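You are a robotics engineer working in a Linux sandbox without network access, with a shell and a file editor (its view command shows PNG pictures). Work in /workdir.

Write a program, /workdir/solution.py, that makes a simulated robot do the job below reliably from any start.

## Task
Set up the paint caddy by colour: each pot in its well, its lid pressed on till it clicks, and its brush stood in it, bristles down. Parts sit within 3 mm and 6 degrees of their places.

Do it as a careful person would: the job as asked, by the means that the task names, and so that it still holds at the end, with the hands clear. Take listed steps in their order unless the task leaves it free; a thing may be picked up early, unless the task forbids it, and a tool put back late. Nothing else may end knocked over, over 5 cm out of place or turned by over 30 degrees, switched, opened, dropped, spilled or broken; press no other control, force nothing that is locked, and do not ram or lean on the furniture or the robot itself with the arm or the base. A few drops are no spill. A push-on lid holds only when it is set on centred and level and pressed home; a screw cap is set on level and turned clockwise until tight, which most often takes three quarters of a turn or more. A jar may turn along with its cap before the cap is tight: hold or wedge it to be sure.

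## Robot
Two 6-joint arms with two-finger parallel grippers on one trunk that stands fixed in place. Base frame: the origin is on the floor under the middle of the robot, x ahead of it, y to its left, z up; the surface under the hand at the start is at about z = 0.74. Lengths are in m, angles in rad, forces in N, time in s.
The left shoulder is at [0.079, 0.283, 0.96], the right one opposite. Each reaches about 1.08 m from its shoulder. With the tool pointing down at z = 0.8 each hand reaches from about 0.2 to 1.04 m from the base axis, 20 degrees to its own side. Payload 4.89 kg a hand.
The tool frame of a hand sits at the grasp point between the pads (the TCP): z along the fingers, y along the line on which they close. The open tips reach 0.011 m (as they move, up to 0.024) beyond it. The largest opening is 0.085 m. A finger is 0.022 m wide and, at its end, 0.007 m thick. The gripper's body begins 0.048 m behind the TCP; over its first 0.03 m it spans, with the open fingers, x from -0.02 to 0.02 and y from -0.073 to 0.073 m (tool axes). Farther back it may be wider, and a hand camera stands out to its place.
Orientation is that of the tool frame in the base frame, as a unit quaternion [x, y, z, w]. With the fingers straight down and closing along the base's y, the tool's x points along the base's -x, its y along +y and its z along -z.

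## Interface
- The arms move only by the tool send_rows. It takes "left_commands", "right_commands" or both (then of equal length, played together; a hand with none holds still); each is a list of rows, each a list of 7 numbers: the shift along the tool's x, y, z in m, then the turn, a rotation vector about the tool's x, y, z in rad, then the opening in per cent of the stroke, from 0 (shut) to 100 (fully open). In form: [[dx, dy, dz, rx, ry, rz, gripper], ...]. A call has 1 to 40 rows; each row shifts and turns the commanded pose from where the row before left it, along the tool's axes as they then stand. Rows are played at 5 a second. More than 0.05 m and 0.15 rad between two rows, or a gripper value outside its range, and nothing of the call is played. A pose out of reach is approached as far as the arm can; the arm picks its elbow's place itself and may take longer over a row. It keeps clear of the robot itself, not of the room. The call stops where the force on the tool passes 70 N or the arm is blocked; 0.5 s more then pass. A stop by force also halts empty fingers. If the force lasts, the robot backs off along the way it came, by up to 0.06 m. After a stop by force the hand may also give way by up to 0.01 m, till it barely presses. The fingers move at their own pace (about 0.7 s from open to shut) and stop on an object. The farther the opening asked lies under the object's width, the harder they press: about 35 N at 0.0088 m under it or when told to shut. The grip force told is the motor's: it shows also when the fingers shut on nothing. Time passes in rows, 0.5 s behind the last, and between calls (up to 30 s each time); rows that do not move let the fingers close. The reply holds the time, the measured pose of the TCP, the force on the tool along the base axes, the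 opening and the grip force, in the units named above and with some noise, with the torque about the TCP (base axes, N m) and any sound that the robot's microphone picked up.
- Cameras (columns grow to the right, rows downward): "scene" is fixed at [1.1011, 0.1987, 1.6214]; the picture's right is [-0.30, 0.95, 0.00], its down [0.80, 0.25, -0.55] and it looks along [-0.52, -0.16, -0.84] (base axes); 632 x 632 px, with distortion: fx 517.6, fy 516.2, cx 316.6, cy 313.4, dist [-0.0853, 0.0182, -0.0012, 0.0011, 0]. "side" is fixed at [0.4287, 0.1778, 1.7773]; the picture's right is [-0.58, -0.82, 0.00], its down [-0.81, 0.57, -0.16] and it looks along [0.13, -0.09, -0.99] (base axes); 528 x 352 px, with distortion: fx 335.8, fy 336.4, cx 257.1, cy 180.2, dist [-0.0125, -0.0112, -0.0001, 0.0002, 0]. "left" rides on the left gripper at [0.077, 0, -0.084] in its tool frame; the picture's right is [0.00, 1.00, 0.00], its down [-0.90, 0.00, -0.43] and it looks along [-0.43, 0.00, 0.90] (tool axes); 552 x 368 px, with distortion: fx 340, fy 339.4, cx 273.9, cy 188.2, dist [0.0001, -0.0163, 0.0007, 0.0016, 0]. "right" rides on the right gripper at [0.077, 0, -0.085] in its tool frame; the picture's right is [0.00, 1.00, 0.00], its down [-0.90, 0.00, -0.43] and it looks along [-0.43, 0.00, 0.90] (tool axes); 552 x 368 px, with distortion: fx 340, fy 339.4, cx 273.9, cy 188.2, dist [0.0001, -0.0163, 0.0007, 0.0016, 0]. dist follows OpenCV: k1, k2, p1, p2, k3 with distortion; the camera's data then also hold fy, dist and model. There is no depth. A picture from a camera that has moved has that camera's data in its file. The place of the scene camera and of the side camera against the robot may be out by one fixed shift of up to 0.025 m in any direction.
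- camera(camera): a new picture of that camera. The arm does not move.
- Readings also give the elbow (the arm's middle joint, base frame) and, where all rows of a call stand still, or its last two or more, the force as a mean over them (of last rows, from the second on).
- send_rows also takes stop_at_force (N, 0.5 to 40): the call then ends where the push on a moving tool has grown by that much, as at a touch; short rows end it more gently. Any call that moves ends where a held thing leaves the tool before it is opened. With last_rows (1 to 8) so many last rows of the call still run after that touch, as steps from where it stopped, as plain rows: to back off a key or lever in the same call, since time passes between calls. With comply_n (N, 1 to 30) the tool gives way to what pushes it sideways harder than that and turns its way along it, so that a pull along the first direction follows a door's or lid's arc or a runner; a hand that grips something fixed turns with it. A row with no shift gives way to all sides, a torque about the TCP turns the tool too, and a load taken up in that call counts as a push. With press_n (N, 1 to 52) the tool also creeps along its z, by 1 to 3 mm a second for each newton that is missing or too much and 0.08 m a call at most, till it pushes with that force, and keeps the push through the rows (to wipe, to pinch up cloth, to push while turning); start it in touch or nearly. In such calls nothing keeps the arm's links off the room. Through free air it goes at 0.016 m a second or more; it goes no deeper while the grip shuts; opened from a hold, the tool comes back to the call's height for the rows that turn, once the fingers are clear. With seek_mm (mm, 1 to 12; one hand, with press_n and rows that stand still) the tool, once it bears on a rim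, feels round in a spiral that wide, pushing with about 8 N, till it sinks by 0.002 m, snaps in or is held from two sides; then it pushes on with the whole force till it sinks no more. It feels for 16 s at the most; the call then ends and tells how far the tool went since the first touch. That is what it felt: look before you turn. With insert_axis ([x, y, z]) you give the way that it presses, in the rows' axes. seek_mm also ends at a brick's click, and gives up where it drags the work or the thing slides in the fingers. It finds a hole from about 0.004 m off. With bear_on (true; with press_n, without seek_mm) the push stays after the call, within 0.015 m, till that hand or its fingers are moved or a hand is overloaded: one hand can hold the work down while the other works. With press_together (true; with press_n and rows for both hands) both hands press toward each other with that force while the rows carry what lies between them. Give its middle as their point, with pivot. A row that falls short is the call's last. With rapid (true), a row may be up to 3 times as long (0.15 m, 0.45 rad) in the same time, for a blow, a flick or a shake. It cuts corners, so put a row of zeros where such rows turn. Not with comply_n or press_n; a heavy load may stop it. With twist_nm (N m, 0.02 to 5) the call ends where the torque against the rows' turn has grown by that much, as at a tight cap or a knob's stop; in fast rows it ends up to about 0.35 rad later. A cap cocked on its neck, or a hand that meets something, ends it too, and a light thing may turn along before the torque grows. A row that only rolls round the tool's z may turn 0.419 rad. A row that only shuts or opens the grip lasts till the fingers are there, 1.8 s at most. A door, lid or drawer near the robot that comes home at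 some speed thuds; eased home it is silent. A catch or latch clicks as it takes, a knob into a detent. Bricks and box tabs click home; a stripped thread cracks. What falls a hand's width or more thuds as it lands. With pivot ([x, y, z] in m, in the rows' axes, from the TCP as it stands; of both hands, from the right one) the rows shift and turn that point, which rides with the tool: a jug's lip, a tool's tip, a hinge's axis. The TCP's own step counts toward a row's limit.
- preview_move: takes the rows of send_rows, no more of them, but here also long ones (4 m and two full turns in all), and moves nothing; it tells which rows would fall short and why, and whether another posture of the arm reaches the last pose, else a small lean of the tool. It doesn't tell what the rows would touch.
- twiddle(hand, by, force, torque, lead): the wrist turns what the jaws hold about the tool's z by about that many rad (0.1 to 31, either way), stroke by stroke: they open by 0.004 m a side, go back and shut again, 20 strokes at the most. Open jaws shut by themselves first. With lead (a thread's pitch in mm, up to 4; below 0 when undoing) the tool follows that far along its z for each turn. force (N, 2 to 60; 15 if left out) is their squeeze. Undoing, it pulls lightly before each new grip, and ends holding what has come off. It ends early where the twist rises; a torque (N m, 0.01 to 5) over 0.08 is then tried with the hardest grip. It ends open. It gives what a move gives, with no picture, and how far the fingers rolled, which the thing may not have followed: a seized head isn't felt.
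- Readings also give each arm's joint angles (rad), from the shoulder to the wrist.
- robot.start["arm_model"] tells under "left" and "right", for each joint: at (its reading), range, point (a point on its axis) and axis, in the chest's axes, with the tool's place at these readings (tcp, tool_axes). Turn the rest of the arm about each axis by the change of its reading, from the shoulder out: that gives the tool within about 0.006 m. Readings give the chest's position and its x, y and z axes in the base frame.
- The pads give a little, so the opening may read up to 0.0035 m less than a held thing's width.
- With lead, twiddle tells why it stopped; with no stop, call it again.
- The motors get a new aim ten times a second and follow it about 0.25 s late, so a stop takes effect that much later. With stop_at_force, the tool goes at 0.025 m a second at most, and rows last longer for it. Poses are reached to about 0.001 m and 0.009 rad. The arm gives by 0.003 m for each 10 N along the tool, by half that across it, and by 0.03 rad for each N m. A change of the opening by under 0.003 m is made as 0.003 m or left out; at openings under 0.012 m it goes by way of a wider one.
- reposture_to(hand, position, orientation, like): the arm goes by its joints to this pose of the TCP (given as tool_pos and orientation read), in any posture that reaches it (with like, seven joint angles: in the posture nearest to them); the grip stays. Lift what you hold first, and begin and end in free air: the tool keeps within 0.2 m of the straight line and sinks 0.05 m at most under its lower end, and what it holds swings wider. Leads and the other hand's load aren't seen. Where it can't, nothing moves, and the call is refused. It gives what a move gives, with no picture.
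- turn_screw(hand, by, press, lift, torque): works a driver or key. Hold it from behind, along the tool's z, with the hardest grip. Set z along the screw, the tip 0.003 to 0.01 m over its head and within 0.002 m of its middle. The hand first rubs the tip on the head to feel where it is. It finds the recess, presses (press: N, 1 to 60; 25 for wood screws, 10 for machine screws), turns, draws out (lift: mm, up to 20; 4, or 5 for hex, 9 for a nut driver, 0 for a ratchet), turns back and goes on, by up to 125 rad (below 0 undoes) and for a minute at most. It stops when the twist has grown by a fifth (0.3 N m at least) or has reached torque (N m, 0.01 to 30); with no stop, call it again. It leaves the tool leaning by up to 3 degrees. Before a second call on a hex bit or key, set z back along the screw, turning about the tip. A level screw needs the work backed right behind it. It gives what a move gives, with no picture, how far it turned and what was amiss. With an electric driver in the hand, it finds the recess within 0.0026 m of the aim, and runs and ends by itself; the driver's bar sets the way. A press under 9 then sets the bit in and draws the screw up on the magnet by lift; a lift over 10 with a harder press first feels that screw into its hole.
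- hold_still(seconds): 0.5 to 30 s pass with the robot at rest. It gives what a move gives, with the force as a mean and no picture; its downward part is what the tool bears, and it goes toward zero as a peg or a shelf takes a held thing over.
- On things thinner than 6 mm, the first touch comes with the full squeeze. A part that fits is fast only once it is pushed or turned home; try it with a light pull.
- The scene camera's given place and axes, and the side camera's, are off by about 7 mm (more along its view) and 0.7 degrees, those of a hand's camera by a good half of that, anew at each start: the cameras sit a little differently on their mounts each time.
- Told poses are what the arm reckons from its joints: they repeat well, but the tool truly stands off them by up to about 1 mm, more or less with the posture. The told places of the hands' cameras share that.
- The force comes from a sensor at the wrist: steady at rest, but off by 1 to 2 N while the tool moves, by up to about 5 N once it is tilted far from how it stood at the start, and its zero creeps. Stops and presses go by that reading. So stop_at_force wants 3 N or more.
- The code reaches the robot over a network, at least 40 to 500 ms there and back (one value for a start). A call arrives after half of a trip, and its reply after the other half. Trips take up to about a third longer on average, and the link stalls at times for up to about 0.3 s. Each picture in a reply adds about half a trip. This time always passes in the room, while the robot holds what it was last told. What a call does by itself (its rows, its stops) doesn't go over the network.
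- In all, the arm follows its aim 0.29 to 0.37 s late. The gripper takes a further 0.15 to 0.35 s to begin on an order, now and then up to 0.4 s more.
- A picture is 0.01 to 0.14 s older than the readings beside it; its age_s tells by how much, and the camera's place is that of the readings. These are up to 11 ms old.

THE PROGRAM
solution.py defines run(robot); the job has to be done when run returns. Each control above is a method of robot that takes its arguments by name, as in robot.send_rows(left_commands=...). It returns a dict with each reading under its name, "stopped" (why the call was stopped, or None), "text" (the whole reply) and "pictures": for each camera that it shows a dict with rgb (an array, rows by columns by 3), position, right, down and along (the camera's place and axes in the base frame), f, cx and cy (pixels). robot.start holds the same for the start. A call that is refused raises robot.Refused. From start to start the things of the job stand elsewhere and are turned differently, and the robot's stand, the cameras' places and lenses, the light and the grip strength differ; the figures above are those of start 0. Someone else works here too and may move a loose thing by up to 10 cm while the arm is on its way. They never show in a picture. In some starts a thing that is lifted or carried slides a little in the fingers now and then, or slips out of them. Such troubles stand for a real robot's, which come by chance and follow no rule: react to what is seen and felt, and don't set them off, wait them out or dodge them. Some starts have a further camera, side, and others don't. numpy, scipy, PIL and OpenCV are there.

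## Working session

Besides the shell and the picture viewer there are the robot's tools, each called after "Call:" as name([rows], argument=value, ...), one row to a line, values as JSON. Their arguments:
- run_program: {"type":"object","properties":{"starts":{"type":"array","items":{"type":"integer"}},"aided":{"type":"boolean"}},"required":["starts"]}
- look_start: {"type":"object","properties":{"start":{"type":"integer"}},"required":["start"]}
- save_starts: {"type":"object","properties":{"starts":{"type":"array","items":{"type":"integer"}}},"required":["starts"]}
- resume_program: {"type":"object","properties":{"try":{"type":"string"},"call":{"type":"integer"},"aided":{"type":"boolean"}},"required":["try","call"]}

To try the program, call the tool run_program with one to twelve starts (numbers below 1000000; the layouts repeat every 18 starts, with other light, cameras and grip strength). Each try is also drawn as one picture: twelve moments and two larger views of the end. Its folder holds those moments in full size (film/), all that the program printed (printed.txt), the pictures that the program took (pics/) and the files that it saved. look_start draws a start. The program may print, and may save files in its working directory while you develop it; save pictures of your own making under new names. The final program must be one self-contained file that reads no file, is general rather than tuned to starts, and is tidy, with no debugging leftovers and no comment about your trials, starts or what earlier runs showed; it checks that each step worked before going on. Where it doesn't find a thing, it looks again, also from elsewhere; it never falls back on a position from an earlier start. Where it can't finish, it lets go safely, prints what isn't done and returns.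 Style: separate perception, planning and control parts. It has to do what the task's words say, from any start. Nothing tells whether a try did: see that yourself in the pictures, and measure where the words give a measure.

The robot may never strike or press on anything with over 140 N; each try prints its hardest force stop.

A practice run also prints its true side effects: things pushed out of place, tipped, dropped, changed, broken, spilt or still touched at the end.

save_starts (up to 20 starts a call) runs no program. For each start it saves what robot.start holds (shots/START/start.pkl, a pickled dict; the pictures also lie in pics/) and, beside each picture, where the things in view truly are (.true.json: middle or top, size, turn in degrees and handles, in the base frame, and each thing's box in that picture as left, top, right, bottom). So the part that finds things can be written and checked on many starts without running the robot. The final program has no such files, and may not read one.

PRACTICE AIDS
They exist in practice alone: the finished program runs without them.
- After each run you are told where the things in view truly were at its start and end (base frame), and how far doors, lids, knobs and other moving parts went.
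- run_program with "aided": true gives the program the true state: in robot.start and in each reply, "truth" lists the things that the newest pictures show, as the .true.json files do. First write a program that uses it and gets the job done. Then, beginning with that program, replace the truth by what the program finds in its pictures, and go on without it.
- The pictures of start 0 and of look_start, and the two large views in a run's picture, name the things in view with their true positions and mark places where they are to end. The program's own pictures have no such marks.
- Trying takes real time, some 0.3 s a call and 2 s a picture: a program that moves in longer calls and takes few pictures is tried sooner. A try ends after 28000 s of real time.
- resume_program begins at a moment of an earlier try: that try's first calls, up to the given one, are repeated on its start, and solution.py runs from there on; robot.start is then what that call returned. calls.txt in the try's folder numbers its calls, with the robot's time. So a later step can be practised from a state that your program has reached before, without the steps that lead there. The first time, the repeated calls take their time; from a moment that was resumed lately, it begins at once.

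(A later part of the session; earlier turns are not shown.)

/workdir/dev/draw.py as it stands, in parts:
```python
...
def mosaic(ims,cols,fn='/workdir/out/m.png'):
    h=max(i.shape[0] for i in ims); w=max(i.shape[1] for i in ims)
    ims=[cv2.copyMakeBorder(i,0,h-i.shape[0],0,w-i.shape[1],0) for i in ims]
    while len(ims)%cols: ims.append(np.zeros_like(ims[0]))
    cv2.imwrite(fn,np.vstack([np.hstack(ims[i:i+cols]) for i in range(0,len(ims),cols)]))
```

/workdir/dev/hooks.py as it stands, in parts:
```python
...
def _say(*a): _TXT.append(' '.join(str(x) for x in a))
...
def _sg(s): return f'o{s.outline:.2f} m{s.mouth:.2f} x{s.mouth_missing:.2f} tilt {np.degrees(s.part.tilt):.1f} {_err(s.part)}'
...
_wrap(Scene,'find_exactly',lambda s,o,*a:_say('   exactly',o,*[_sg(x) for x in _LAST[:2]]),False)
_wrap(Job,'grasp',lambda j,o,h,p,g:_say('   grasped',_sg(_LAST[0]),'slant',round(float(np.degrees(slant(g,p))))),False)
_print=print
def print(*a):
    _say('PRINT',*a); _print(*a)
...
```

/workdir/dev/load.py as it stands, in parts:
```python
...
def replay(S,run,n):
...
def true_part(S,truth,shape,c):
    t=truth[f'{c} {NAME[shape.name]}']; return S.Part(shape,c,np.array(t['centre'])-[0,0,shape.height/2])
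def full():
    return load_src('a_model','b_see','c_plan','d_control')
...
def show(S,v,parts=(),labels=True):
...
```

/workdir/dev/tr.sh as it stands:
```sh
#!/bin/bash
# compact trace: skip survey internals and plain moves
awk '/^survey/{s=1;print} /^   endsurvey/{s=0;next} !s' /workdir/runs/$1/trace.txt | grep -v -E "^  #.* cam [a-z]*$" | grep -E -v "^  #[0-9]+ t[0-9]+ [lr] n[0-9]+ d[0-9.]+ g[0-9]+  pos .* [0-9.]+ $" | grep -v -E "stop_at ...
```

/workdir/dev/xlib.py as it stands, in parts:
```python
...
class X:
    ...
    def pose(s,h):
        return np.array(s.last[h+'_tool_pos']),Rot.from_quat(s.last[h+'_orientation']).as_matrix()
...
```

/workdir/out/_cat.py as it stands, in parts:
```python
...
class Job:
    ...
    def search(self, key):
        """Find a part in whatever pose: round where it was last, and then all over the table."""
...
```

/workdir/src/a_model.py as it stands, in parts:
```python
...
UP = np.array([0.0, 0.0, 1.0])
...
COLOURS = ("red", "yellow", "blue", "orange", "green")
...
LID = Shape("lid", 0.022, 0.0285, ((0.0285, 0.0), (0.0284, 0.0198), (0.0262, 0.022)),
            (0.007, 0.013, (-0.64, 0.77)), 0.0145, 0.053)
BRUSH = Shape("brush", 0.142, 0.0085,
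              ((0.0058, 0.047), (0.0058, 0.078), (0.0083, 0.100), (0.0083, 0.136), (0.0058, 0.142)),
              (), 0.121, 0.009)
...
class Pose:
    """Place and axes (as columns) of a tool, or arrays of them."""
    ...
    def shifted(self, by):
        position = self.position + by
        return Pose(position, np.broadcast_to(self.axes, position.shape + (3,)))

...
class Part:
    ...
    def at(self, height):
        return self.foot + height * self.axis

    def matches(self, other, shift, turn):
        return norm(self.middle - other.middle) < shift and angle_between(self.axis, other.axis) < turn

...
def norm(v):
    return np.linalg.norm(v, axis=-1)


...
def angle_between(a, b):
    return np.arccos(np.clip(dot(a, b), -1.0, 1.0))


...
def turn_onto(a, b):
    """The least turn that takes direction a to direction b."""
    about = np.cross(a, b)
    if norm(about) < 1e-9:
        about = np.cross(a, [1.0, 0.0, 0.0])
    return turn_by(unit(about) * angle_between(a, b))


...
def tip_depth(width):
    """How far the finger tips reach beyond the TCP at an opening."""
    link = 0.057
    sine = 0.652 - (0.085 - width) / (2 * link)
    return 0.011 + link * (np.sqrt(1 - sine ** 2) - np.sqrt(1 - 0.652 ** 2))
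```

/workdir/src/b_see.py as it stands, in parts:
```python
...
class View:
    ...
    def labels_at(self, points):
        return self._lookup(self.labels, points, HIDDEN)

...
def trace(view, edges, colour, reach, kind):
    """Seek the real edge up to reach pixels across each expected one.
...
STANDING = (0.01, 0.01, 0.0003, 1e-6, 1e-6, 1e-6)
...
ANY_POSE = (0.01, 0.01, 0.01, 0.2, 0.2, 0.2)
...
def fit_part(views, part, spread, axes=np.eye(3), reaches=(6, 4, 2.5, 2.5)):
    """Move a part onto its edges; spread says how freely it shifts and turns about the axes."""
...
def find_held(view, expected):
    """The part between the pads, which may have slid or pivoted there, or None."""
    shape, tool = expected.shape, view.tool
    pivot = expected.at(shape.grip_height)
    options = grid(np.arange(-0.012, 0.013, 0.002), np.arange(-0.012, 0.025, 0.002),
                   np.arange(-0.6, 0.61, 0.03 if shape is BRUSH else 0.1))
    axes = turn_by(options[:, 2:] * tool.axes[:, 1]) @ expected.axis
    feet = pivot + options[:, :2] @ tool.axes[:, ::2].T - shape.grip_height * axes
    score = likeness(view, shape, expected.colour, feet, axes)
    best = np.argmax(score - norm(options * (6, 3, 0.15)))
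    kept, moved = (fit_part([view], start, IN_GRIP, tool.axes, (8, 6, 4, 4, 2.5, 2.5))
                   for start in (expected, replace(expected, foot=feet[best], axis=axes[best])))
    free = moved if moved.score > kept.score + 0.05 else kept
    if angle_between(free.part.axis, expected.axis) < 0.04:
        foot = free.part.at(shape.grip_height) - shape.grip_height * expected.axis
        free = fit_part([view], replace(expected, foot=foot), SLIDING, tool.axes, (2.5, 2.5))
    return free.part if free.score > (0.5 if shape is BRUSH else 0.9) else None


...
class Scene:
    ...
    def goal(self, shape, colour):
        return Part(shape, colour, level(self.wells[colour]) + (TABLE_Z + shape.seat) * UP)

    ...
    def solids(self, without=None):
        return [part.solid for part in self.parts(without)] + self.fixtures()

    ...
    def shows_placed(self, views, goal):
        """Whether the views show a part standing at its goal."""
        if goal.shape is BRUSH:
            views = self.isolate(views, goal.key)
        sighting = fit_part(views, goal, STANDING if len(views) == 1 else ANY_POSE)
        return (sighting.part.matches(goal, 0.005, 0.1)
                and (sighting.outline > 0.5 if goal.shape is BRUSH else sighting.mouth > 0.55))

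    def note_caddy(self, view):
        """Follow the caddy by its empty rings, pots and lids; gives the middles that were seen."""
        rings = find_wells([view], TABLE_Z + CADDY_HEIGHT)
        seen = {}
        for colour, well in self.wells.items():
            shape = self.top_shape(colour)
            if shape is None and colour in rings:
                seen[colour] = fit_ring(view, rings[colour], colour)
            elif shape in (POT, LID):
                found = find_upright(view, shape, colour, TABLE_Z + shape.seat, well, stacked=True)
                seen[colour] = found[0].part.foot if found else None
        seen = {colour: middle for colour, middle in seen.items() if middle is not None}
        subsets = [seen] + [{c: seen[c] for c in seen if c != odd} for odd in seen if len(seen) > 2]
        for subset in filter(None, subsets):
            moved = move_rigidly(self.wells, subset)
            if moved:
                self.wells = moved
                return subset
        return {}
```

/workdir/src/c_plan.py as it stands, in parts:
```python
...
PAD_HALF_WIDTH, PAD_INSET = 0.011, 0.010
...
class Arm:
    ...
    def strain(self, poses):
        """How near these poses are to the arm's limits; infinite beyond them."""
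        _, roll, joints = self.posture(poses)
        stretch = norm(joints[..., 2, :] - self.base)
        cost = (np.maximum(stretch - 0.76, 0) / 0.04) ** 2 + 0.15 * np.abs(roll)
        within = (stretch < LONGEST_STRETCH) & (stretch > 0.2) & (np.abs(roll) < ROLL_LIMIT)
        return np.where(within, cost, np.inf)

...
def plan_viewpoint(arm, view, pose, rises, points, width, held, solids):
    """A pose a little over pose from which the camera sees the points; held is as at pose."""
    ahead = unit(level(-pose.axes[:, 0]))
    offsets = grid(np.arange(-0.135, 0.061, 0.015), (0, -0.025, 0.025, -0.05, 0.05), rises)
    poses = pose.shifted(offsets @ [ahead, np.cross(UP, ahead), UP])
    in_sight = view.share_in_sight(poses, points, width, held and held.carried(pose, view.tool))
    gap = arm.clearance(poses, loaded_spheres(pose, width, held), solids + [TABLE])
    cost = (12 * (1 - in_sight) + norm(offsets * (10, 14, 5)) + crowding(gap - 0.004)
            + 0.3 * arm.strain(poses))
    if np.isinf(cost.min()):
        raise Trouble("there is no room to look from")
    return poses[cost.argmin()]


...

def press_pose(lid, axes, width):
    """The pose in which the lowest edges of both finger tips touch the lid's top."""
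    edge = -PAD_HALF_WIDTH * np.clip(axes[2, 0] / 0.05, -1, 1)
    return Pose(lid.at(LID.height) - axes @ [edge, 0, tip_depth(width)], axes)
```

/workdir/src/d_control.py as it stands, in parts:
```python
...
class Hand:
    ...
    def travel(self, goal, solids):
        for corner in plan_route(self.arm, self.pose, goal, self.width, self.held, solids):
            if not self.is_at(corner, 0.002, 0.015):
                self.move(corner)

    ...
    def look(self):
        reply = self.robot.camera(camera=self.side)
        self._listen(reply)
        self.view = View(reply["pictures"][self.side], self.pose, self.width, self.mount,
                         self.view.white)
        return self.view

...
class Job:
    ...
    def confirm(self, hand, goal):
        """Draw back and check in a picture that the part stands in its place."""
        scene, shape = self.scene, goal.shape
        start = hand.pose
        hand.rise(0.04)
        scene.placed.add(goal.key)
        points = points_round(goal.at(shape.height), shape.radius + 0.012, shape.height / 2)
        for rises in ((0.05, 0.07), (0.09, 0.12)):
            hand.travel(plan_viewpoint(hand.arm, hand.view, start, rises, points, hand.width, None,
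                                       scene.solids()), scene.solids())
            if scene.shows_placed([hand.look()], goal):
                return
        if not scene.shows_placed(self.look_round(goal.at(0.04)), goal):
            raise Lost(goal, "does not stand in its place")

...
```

```bash
cd /workdir; dev/tr.sh 014_start0 170 | head -210
```

```text
begin
survey
   loose 15 wells 5 card ([1.013, 0.152, 0.832], [-0.86, 0.1, 0.5], [0.216, 0.23, 0.1])
calibrate right
   mount [0.1, -1.9, -1.4, -5.3, -1.4, 1.4] ring z 0.7663
calibrate left
   mount [0.6, -1.9, -10.8, -0.7, 1.6, -8.1] ring z 0.7667
install blue pot
hover blue pot
   grip right lean 0 roll 0.05 gap 45.6 err [0.8, -1.7, -0.6] true_tilt 0
   grasped o0.82 m0.94 x0.06 tilt 0.3 err [1.1, -0.2, -30.6] true_tilt 0 slant 0
aim right
   held in tool [-0.0, -1.2, 11.6] tilt 0.1 err [1.9, -1.0, -1.1] true_tilt 0
   goal [0.6487, -0.0898, 0.746] 
insert right blue pot
   lined up: foot-goal [-0.0, 0.1, 24.3] tilt 0.4
  #85 t131 r n23 d26.8 g0 sf6 pos [0.6489, -0.0885, 0.799] F [-1.3, 0.5, 4.3] w 0.0496 34.5 
confirm right blue pot
   placed? blue pot True 1 o0.56 m0.94 x0.06 tilt 0.0 err [1.4, -1.6, -0.8] true_tilt 0 off [-0.3, 0.2, -1.3]
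install yellow pot
hover yellow pot
   grip left lean 0 roll -0.02 gap 27.5 err [0.4, 0.6, 0.4] true_tilt 0
   grasped o0.87 m0.94 x0.06 tilt 0.4 err [0.3, -1.3, -29.0] true_tilt 0 slant 0
aim left
   held in tool [-0.0, 1.0, 11.6] tilt 0.5 err [0.8, 0.5, 0.5] true_tilt 1
   goal [0.6474, 0.0004, 0.746] 
insert left yellow pot
   lined up: foot-goal [0.1, 0.2, 24.4] tilt 0.2
  #112 t170 l n23 d26.9 g0 sf6 pos [0.647, -0.0004, 0.801] F [-0.2, 0.1, 2.0] w 0.0492 34.7 STOP r23 FORCE
confirm left yellow pot
   placed? yellow pot True 1 o0.28 m0.90 x0.10 tilt 0.0 err [0.3, 0.5, 1.0] true_tilt 0 off [-0.2, 0.1, 0.5]
install red pot
hover red pot
   grip left lean 0 roll 0.01 gap 40.0 err [0.7, 0.6, 0.5] true_tilt 0
   grasped o0.86 m0.98 x0.02 tilt 0.5 err [0.1, -0.4, -29.8] true_tilt 0 slant 0
aim left
   held in tool [0.8, 1.0, 11.1] tilt 0.1 err [0.0, 0.1, 0.9] true_tilt 1
   goal [0.6473, 0.0885, 0.746] 
insert left red pot
   lined up: foot-goal [-0.5, 0.5, 23.5] tilt 0.4
  #139 t203 l n22 d26.0 g0 sf6 pos [0.6476, 0.0875, 0.8006] F [0.2, -0.5, 1.9] w 0.0492 34.4 STOP r22 FORCE
confirm left red pot
   placed? red pot True 1 o0.49 m0.83 x0.17 tilt 0.0 err [0.1, 0.5, 0.7] true_tilt 0 off [-0.2, 0.0, 0.2]
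install green pot
hover green pot
   grip left lean 0 roll -0.03 gap 71.2 err [1.0, 0.3, 0.5] true_tilt 0
   grasped o0.61 m0.98 x0.02 tilt 0.6 err [1.1, -0.5, -29.0] true_tilt 0 slant 0
aim left
   held in tool [0.3, 1.3, 11.4] tilt 0.3 err [0.5, 0.9, 0.9] true_tilt 1
   goal [0.5727, -0.0435, 0.746] 
insert left green pot
   lined up: foot-goal [0.7, 0.7, 24.6] tilt 0.3
  #166 t239 l n23 d27.1 g0 sf6 pos [0.5732, -0.0448, 0.8015] F [1.2, -0.2, 1.1] w 0.0492 34.3 STOP r23 FORCE
confirm left green pot
   placed? green pot True 1 o0.51 m0.90 x0.10 tilt 0.0 err [0.4, 0.4, 0.4] true_tilt 0 off [0.7, -0.0, -0.1]
install orange pot
hover orange pot
   grip left lean 0 roll 0.04 gap 79.7 err [0.1, 0.2, 0.4] true_tilt 0
   grasped o0.99 m1.00 x0.00 tilt 0.6 err [1.4, 0.3, -30.2] true_tilt 0 slant 0
aim left
   held in tool [0.2, 0.7, 10.6] tilt 0.3 err [0.6, 0.6, 0.3] true_tilt 1
   goal [0.5727, 0.0445, 0.746] 
insert left orange pot
   lined up: foot-goal [-0.2, -0.2, 24.3] tilt 0.4
  #189 t269 l n23 d26.8 g0 sf6 pos [0.573, 0.0432, 0.8005] F [0.3, -0.1, 1.7] w 0.0492 34.8 STOP r23 FORCE
confirm left orange pot
   placed? orange pot True 1 o0.25 m0.92 x0.08 tilt 0.0 err [1.0, 0.4, 0.7] true_tilt 0 off [0.3, -0.0, 0.2]
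install blue lid
hover blue lid
   grip left lean 0 roll 0.11 gap 37.6 err [1.0, 1.0, 0.6] true_tilt 0
   grasped o0.95 m0.56 x0.44 tilt 0.1 err [-0.1, -0.2, -29.3] true_tilt 0 slant 0
aim left
   held in tool [-0.3, 1.1, 9.5] tilt 0.2 err [0.4, 0.8, 0.9] true_tilt 0
   goal [0.6474, -0.0879, 0.793] err [0.4, 0.1, 0.5] true_tilt 0
click_on left blue lid
   lined up: foot-goal [-0.1, -0.2, 11.8] tilt 0.6
  #212 t299 l n17 d16.8 g0 sf10 pos [0.6468, -0.089, 0.8189] F [0.8, -0.1, 2.1] w 0.0564 34.6 STOP r17 FORCE
   held in tool [0.5, 1.0, 8.8] tilt 0.1 err [-0.2, 1.2, 1.6] true_tilt 0
  #218 t310 l n31 d30.0 g42 sf36 pos [0.647, -0.0871, 0.8381] F [0.2, 1.1, 3.6] w 0.0329 1.1 heard: snap STOP r30 FORCE
confirm left blue lid
   placed? blue lid True 1 o0.80 m1.00 x0.00 tilt 0.0 err [1.1, 0.6, 0.3] true_tilt 0 off [0.7, -0.6, 0.3]
install yellow lid
hover yellow lid
   grip left lean 0 roll -0.08 gap 36.7 err [0.7, 0.8, 0.2] true_tilt 0
   grasped o1.00 m1.00 x0.00 tilt 0.7 err [-0.6, -0.4, -29.3] true_tilt 0 slant 0
aim left
  #232 t327 l n5 d120.3 g0  pos [0.5902, -0.2123, 0.915] F [-0.2, 0.2, 0.0] w 0.0 1.6 heard: thud STOP r5 the held thing left the tool
PRINT Setback: the yellow lid has slipped out of the fingers.
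search yellow lid
look_round 
   exactly yellow lid o0.97 m0.00 x0.00 tilt 179.1 err [1.3, -1.9, -2.9] true_tilt 0 o0.97 m1.00 x0.00 tilt 0.6 err [1.3, -1.8, -0.5] true_tilt 0
   noted yellow lid [ 0.604 -0.228  0.751] [0.   0.01 1.  ] loose err [1.3, -1.8, -0.5] true_tilt 0
hover yellow lid
   grip right lean 0 roll 0.29 gap 35.9 err [0.7, -1.6, -0.6] true_tilt 0
   grasped o1.00 m1.00 x0.00 tilt 1.0 err [-0.2, -0.5, -31.1] true_tilt 0 slant 0
aim right
   held in tool [0.0, -1.4, 10.4] tilt 0.3 err [1.1, -1.8, -1.3] true_tilt 1
   goal [0.648, -0.0019, 0.793] err [1.0, -1.9, 0.5] true_tilt 0
click_on right yellow lid
   lined up: foot-goal [0.5, -0.2, 12.1] tilt 0.3
  #268 t386 r n18 d17.1 g0 sf10 pos [0.6482, -0.0004, 0.8177] F [-0.4, 0.0, 7.5] w 0.0564 34.6 
   held in tool [0.0, -1.1, 9.9] tilt 0.5 err [0.5, -1.4, -0.7] true_tilt 1
  #275 t399 r n31 d30.1 g42 sf36 pos [0.6472, -0.0012, 0.8383] F [-0.8, 0.4, 1.5] w 0.0325 0.9 heard: snap STOP r28 FORCE
confirm right yellow lid
   placed? yellow lid True 1 o0.49 m1.00 x0.00 tilt 0.0 err [1.3, -1.5, -0.3] true_tilt 0 off [1.2, -0.7, -0.3]
install red lid
hover red lid
   grip right lean 0 roll -0.05 gap 62.7 err [0.8, -2.0, -0.5] true_tilt 0
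   grasped o0.97 m0.92 x0.08 tilt 0.6 err [1.9, 0.2, -31.0] true_tilt 0 slant 0
aim right
   held in tool [1.6, -1.3, 9.4] tilt 3.2 err [1.0, -2.0, -0.2] true_tilt 1
   goal [0.6483, 0.0865, 0.793] err [1.3, -1.5, 0.5] true_tilt 0
click_on right red lid
   lined up: foot-goal [-0.2, 0.1, 11.3] tilt 0.6
  #298 t430 r n17 d16.3 g0 sf10 pos [0.6493, 0.089, 0.8178] F [-1.5, -0.9, 1.2] w 0.0568 35.3 STOP r17 FORCE
   held in tool [2.5, -1.0, 8.7] tilt 0.3 err [-0.1, -1.9, 0.5] true_tilt 0
  #304 t442 r n30 d29.8 g42 sf36 pos [0.6556, 0.0888, 0.8378] F [-1.3, -0.1, 3.5] w 0.0369 0.0 heard: snap STOP r30 FORCE
confirm right red lid
   placed? red lid True 1 o0.73 m0.96 x0.04 tilt 0.0 err [1.7, -1.6, -0.3] true_tilt 0 off [0.4, 0.8, -0.3]
install green lid
hover green lid
   grip left lean 0 roll -0.01 gap 112.0 err [1.2, 1.0, 0.4] true_tilt 0
   grasped o0.96 m0.69 x0.31 tilt 0.4 err [0.7, -0.1, -29.1] true_tilt 0 slant 0
aim left
   held in tool [1.5, 1.3, 9.3] tilt 0.2 err [0.0, 0.3, 0.7] true_tilt 0
   goal [0.5732, -0.0434, 0.793] err [0.2, 0.6, 0.5] true_tilt 0
click_on left green lid
   lined up: foot-goal [0.4, 0.0, 11.7] tilt 0.0
  #331 t481 l n17 d16.7 g0 sf10 pos [0.5738, -0.046, 0.8188] F [0.5, 0.8, 1.6] w 0.0564 33.8 STOP r17 FORCE
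   held in tool [2.6, 1.1, 8.4] tilt 0.1 err [-0.9, 1.3, 1.9] true_tilt 0
  #337 t492 l n31 d30.0 g42 sf36 pos [0.5732, -0.0436, 0.8382] F [0.5, -0.4, 3.5] w 0.0325 0.8 heard: snap STOP r29 FORCE
confirm left green lid
   placed? green lid True 1 o0.68 m1.00 x0.00 tilt 0.0 err [0.2, 0.8, 0.0] true_tilt 0 off [0.1, 0.3, 0.0]
install orange lid
hover orange lid
   grip right lean 0 roll -0.01 gap 142.5 err [0.7, -1.2, -0.5] true_tilt 0
   grasped o1.00 m0.96 x0.04 tilt 1.0 err [1.5, -0.2, -31.3] true_tilt 0 slant 0
aim right
   held in tool [1.3, -1.2, 11.1] tilt 0.4 err [1.5, -1.7, -1.4] true_tilt 1
   goal [0.5741, 0.0421, 0.793] err [1.1, -1.9, 0.5] true_tilt 0
click_on right orange lid
   lined up: foot-goal [0.2, -0.1, 12.6] tilt 0.5
  #361 t530 r n18 d17.6 g0 sf10 pos [0.5751, 0.0441, 0.8182] F [-0.7, 0.2, 1.7] w 0.056 34.4 STOP r18 FORCE
   held in tool [2.1, -0.9, 9.9] tilt 0.4 err [0.6, -1.8, -0.1] true_tilt 1
  #367 t541 r n31 d30.4 g42 sf36 pos [0.5701, 0.04, 0.8386] F [0.6, -0.4, 2.2] w 0.0325 0.5 heard: snap STOP r29 FORCE
confirm right orange lid
   placed? orange lid True 1 o0.51 m1.00 x0.00 tilt 0.0 err [1.1, -1.2, -0.3] true_tilt 0 off [0.1, 0.6, -0.3]
install red brush
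hover red brush
   grip right lean 0 roll 1.45 gap 27.8 err [0.7, -1.8, -0.3] true_tilt 0
   grasped o0.76 m0.00 x0.00 tilt 1.1 err [0.7, -0.6, -61.3] true_tilt 1 slant 0
aim right
   held in tool [0.0, -0.4, 13.4] tilt 0.4 err [1.0, -1.9, 1.0] true_tilt 1
   goal [0.6492, 0.0872, 0.749] err [2.2, -1.8, 0.0] true_tilt 0
insert right red brush
   lined up: foot-goal [0.7, 0.2, 69.7] tilt 0.3
  #391 t575 r n24 d59.7 g0 sf6 pos [0.6495, 0.0878, 0.8936] F [-0.3, 0.6, -0.8] w 0.0167 34.6 
  #392 t578 r n11 d12.7 g0 sf6 pos [0.6495, 0.0877, 0.885] F [-0.9, 0.7, 0.0] w 0.0167 34.7 STOP r11 FORCE
confirm right red brush
   placed? red brush False 1 o0.37 m0.00 x0.00 tilt 0.0 err [0.7, -2.6, -1.0] true_tilt 0 off [-1.5, -0.8, 0.0]
   placed? red brush False 1 o0.37 m0.00 x0.00 tilt 0.0 err [0.6, -2.5, -1.0] true_tilt 0 off [-1.6, -0.7, -0.0]
look_round 
   placed? red brush False 4 o0.79 m0.00 x0.00 tilt 3.2 err [7.1, 4.0, -3.4] true_tilt 0 off [4.9, 5.8, -2.4]
PRINT Setback: the red brush does not stand in its place.
search red brush
look_round 
   placed? red brush True 4 o0.97 m0.00 x0.00 tilt 0.2 err [0.3, 0.6, -0.3] true_tilt 0 off [-1.9, 2.8, 0.7]
   exactly red brush o0.97 m0.00 x0.00 tilt 0.2 err [0.3, 0.6, -0.3] true_tilt 0 o0.79 m0.00 x0.00 tilt 3.2 err [7.1, 4.0, -3.4] true_tilt 0
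   noted red brush [0.649 0.087 0.82 ] [0. 0. 1.] placed err [2.2, -2.2, -1.0] true_tilt 0
install yellow brush
hover yellow brush
   grip right lean 0 roll 1.27 gap 28.4 err [0.9, -3.2, -0.2] true_tilt 0
   grasped o0.69 m0.00 x0.00 tilt 1.0 err [0.1, -1.6, -60.9] true_tilt 1 slant 0
aim right
   held in tool [-1.0, -0.1, 15.1] tilt 0.4 err [1.0, -1.8, -0.9] true_tilt 1
   goal [0.6498, -0.002, 0.749] err [1.8, -1.0, 0.0] true_tilt 0
insert right yellow brush
   lined up: foot-goal [0.3, 0.5, 70.2] tilt 0.2
  #452 t672 r n25 d60.2 g0 sf6 pos [0.649, -0.0024, 0.8955] F [-0.5, 0.9, -0.6] w 0.0167 35.0 
  #453 t675 r n11 d12.9 g0 sf6 pos [0.6487, -0.0027, 0.8852] F [-0.2, 0.3, 0.2] w 0.0167 34.7 STOP r11 FORCE
confirm right yellow brush
   placed? yellow brush False 1 o0.37 m0.00 x0.00 tilt 0.0 err [1.2, -2.5, -1.0] true_tilt 0 off [-1.5, -1.5, -0.0]
   placed? yellow brush False 1 o0.43 m0.00 x0.00 tilt 0.0 err [0.9, -2.4, -1.0] true_tilt 0 off [-1.9, -1.4, 0.0]
look_round 
   placed? yellow brush True 4 o0.97 m0.00 x0.00 tilt 0.4 err [2.0, -1.7, -1.1] true_tilt 0 off [-0.8, -0.7, -0.1]
install blue brush
hover blue brush
   grip right lean 0 roll 1.39 gap 29.0 err [1.1, -2.4, -0.2] true_tilt 0
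   grasped o0.98 m0.00 x0.00 tilt 0.9 err [0.9, -0.2, -60.2] true_tilt 0 slant 0
aim right
   held in tool [-1.2, -1.2, 16.1] tilt 0.3 err [1.3, -1.7, -0.8] true_tilt 1
   goal [0.649, -0.0907, 0.749] err [1.0, -1.7, 0.0] true_tilt 0
insert right blue brush
   lined up: foot-goal [-0.5, 0.4, 70.4] tilt 0.4
  #494 t733 r n25 d60.4 g0 sf6 pos [0.6488, -0.0898, 0.8967] F [0.0, 0.6, -1.0] w 0.0167 35.4 
  #495 t736 r n11 d13.2 g0 sf6 pos [0.648, -0.0901, 0.8862] F [0.1, 0.7, 0.6] w 0.0167 34.7 STOP r11 FORCE
confirm right blue brush
   placed? blue brush False 1 o0.37 m0.00 x0.00 tilt 0.0 err [0.4, -1.7, -1.0] true_tilt 0 off [-1.5, -1.0, 0.0]
   placed? blue brush False 1 o0.37 m0.00 x0.00 tilt 0.0 err [0.4, -1.7, -1.0] true_tilt 0 off [-1.5, -1.0, 0.0]
look_round 
   placed? blue brush True 4 o0.92 m0.00 x0.00 tilt 0.2 err [1.6, -0.9, -1.9] true_tilt 0 off [-0.4, -0.2, -0.9]
install orange brush
hover orange brush
   grip right lean 0 roll -0.06 gap 70.6 err [0.3, -2.2, -0.3] true_tilt 0
   grasped o0.98 m0.00 x0.00 tilt 0.4 err [0.4, -0.2, -61.0] true_tilt 1 slant 0
aim right
PRINT Setback: the orange brush can't be made out in the fingers.
aim right
PRINT Setback: the orange brush can't be made out in the fingers.
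aim right
```

```bash
cd /workdir; grep -E "^  #(30[0-6]|36[3-9]) " runs/014_start0/trace.txt | cut -c1-170; grep -n -B1 "orange brush can't" runs/014_start0/trace.txt | grep cam | head -10; cd dev; cat > t16.py <<'EOF'
from load import *; from draw import *
import re
S=full(); R='014_start0'; ims=[]
L=open(f'../runs/{R}/trace.txt').read().split('\n')
ns=[int(re.search(r'#(\d+)',L[i-1]).group(1)) for i,l in enumerate(L) if "orange brush can't" in l]
for n in (ns[0],ns[4]):
    v,held,tr=replay(S,R,n); s=S.fit_part([v],held,S.IN_GRIP,v.tool.axes); print(s.outline,s.part.foot-held.foot)
    ims.append(show(S,v,[s.part]))
n=[int(re.search(r'#(\d+)',L[i-1]).group(1)) for i,l in enumerate(L) if "placed? red brush" in l][0]
v,held,tr=replay(S,R,n); ims.append(show(S,v,[true_part(S,tr,S.BRUSH,'red')]))
mosaic(ims,1)
EOF
python t16.py
```

```text
  #300 t432 r n1 d0.0 g87  pos [0.6493, 0.0891, 0.8178] F [-1.0, -0.3, -0.1] w 0.0749 0.1 
  #301 t433 r n1 d35.8 g87  pos [0.6484, 0.0888, 0.8533] F [-1.1, 0.7, -0.7] w 0.0745 0.0 
  #302 t434 r n1 d0.0 g42  pos [0.6483, 0.0889, 0.8536] F [-0.9, 1.0, -0.3] w 0.0369 0.1 
  #303 t436 r n1 d9.3 g42 {'stop_at_force': 5} pos [0.655, 0.0901, 0.8464] F [-1.1, 0.2, -0.3] w 0.0369 0.0 
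  #304 t442 r n30 d29.8 g42 {'stop_at_force': 36} pos [0.6556, 0.0888, 0.8378] F [-1.3, -0.1, 3.5] w 0.0369 0.0 heard: snap stopped in row 30 (right hand): FORCE
  #305 t444 r n1 d40.0 g42  pos [0.6548, 0.0897, 0.8767] F [-0.5, 0.5, -0.9] w 0.0365 0.0 
  #306 t445 r n1 d11.1 g42  pos [0.6548, 0.0895, 0.8876] F [-1.0, 0.7, -0.8] w 0.0365 0.1 
  #363 t532 r n1 d0.0 g87  pos [0.5749, 0.044, 0.818] F [-0.6, 0.4, -0.2] w 0.0739 0.0 
  #364 t532 r n1 d35.5 g87  pos [0.575, 0.0439, 0.8527] F [-0.3, -0.1, -0.9] w 0.0739 0.1 
  #365 t534 r n1 d0.0 g42  pos [0.575, 0.044, 0.8528] F [-0.4, 0.0, -1.4] w 0.0359 0.0 
  #366 t535 r n1 d9.4 g42 {'stop_at_force': 5} pos [0.5697, 0.0389, 0.8469] F [0.1, 0.4, -0.2] w 0.0359 0.1 
  #367 t541 r n31 d30.4 g42 {'stop_at_force': 36} pos [0.5701, 0.04, 0.8386] F [0.6, -0.4, 2.2] w 0.0325 0.5 heard: snap stopped in row 29 (right hand): FORCE
  #368 t542 r n1 d40.0 g42  pos [0.5695, 0.039, 0.8774] F [-0.3, 0.4, -1.1] w 0.0359 0.1 
  #369 t543 r n1 d11.2 g42  pos [0.5697, 0.0389, 0.8889] F [0.0, -0.2, -0.1] w 0.0359 0.1 
716-  #531 cam right
721-  #534 cam right
726-  #537 cam right
772-  #572 cam right
777-  #575 cam right
782-  #578 cam right
828-  #613 cam right
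833-  #616 cam right
838-  #619 cam right
884-  #654 cam right
0.3 [ 0.00104824 -0.0010154  -0.0005841 ]
0.28205128205128205 [-3.24350164e-05 -1.48823594e-03 -1.48099292e-03]
```

View /workdir/out/m.png

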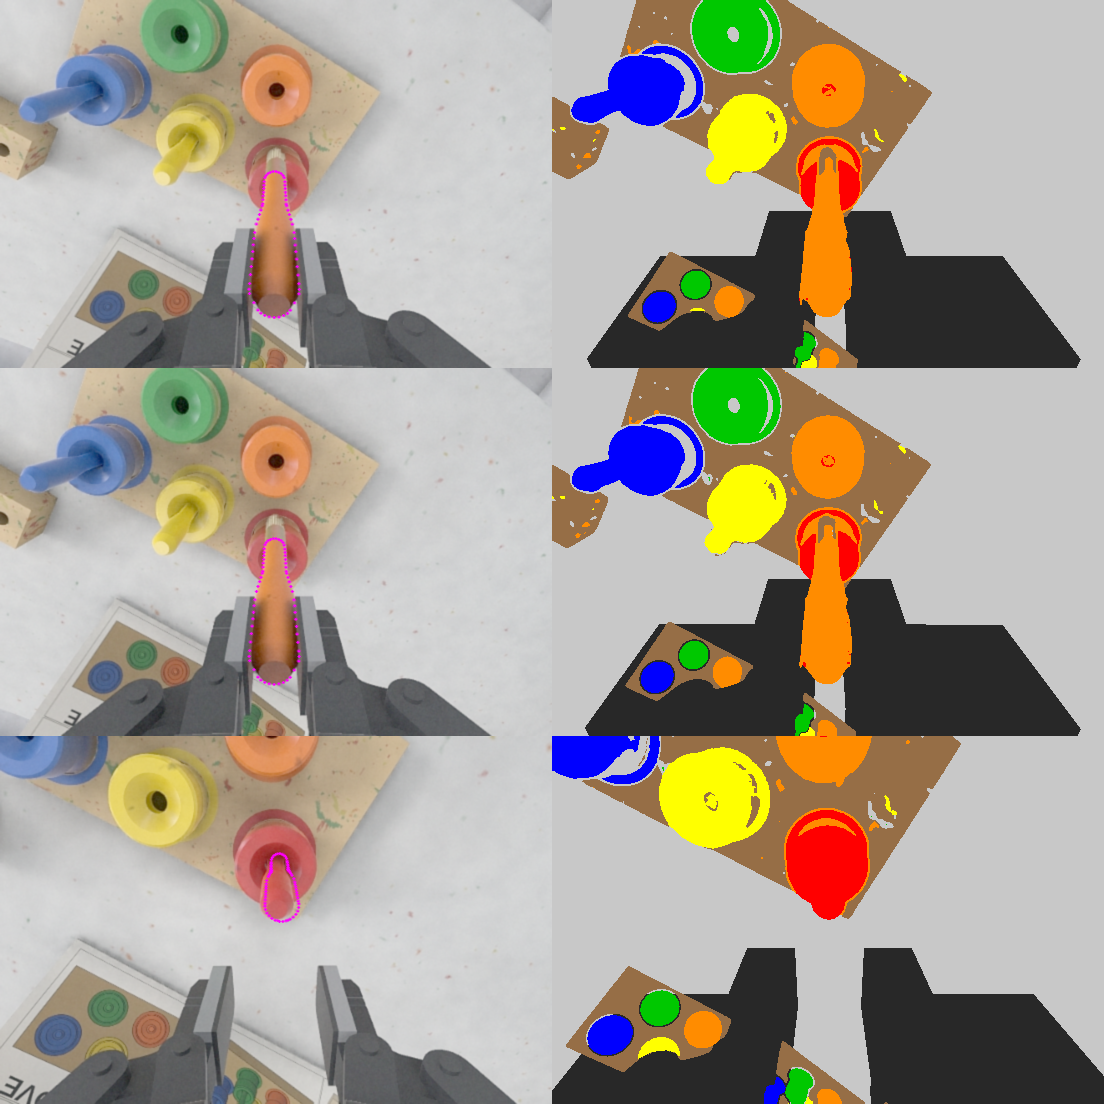

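```bash
cd /workdir; cat > dev/ed.py <<'EOF'
A='/workdir/src/a_model.py';B='/workdir/src/b_see.py';C='/workdir/src/c_plan.py';D='/workdir/src/d_control.py';H='/workdir/dev/hooks.py'
def sub(f,a,b,n=1):
    s=open(f).read(); assert s.count(a)>=1,(f,a); open(f,'w').write(s.replace(a,b,n))
def between(f,a,b,new):
    s=open(f).read(); i=s.index(a); j=s.index(b,i); open(f,'w').write(s[:i]+new+s[j:])
EOF
cd dev; python - <<'EOF'
from ed import *
sub(B,'''    if angle_between(free.part.axis, expected.axis) < 0.04:
''','''    if angle_between(free.part.axis, expected.axis) < np.clip(0.002 / shape.grip_height, 0.025, 0.07):
''')
sub(B,'''    return free.part if free.score > (0.5 if shape is BRUSH else 0.9) else None
''','''    if free.score > (0.5 if shape is BRUSH else 0.9):
        return free.part
    handle = view.labels_at(expected.at(np.linspace(0.06, 0.135, 20)[:, None]))
    unmoved = shape is BRUSH and np.mean(handle == COLOURS.index(expected.colour)) > 0.75
    return expected if unmoved else None
''')
between(B,'        sighting = fit_part(views, goal, STANDING','    def note_caddy(','''        spread, shift = (STANDING, 0.005) if len(views) == 1 else (ANY_POSE, 0.007)
        sighting = fit_part(views, goal, spread, reaches=(8, 8, 6, 4, 2.5, 2.5))
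        return (sighting.part.matches(goal, shift, 0.1)
                and (sighting.outline > 0.5 if goal.shape is BRUSH else sighting.mouth > 0.55))

''')
sub(C,'''    """A pose a little over pose from which the camera sees the points; held is as at pose."""''','''    """A pose a little over pose, and not that of the last view, from which the points are seen.

    held is what the fingers hold, as it would be at pose.
    """''')
sub(C,'''            + 0.3 * arm.strain(poses))''','''            + 0.3 * arm.strain(poses) + 2 * (norm(poses.position - view.tool.position) < 0.02))''')
between(C,'def press_pose(','ZZZ','') if False else None
s=open(C).read(); s=s[:s.index('def press_pose(')]+'''def press_pose(lid, axes, width):
    """The pose near these axes in which both finger tips, or their lower edges, touch a lid's top."""
    edge = -PAD_HALF_WIDTH * np.sign(axes[2, 0])
    if angle_between(axes[:, 2], -UP) < 0.09:
        axes, edge = turn_onto(axes[:, 2], -UP) @ axes, 0.0
    return Pose(lid.at(LID.height) - axes @ [edge, 0, tip_depth(width)], axes)
'''; open(C,'w').write(s)
between(D,'''        for rises in ((0.05, 0.07), (0.09, 0.12)):''','''        if not scene.shows_placed(self.look_round''','''        for aside in (0.08, -0.08) if shape is BRUSH else (0.0, 0.04):
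            viewpoint = plan_viewpoint(hand.arm, hand.view, start.shifted(aside * start.axes[:, 1]),
                                       (0.05, 0.07, 0.1), points, hand.width, None, scene.solids())
            hand.travel(viewpoint, scene.solids())
            if scene.shows_placed([hand.look()], goal):
                return
''')
sub(H,"_say('   grasped',_sg(_LAST[0]),","_say('   grasped',_sg(_LAST[0])[:26],")
EOF
cd ..; ./build.sh dev; cat > dev/res.py <<'EOF'
import sys,re,glob,os
for r in sys.argv[1:]:
  for d in sorted(glob.glob(f'/workdir/runs/{r}_*')):
    print('==',os.path.basename(d)); print(open(d+'/printed.txt').read().strip())
EOF
```

```text
1864 solution.py
```

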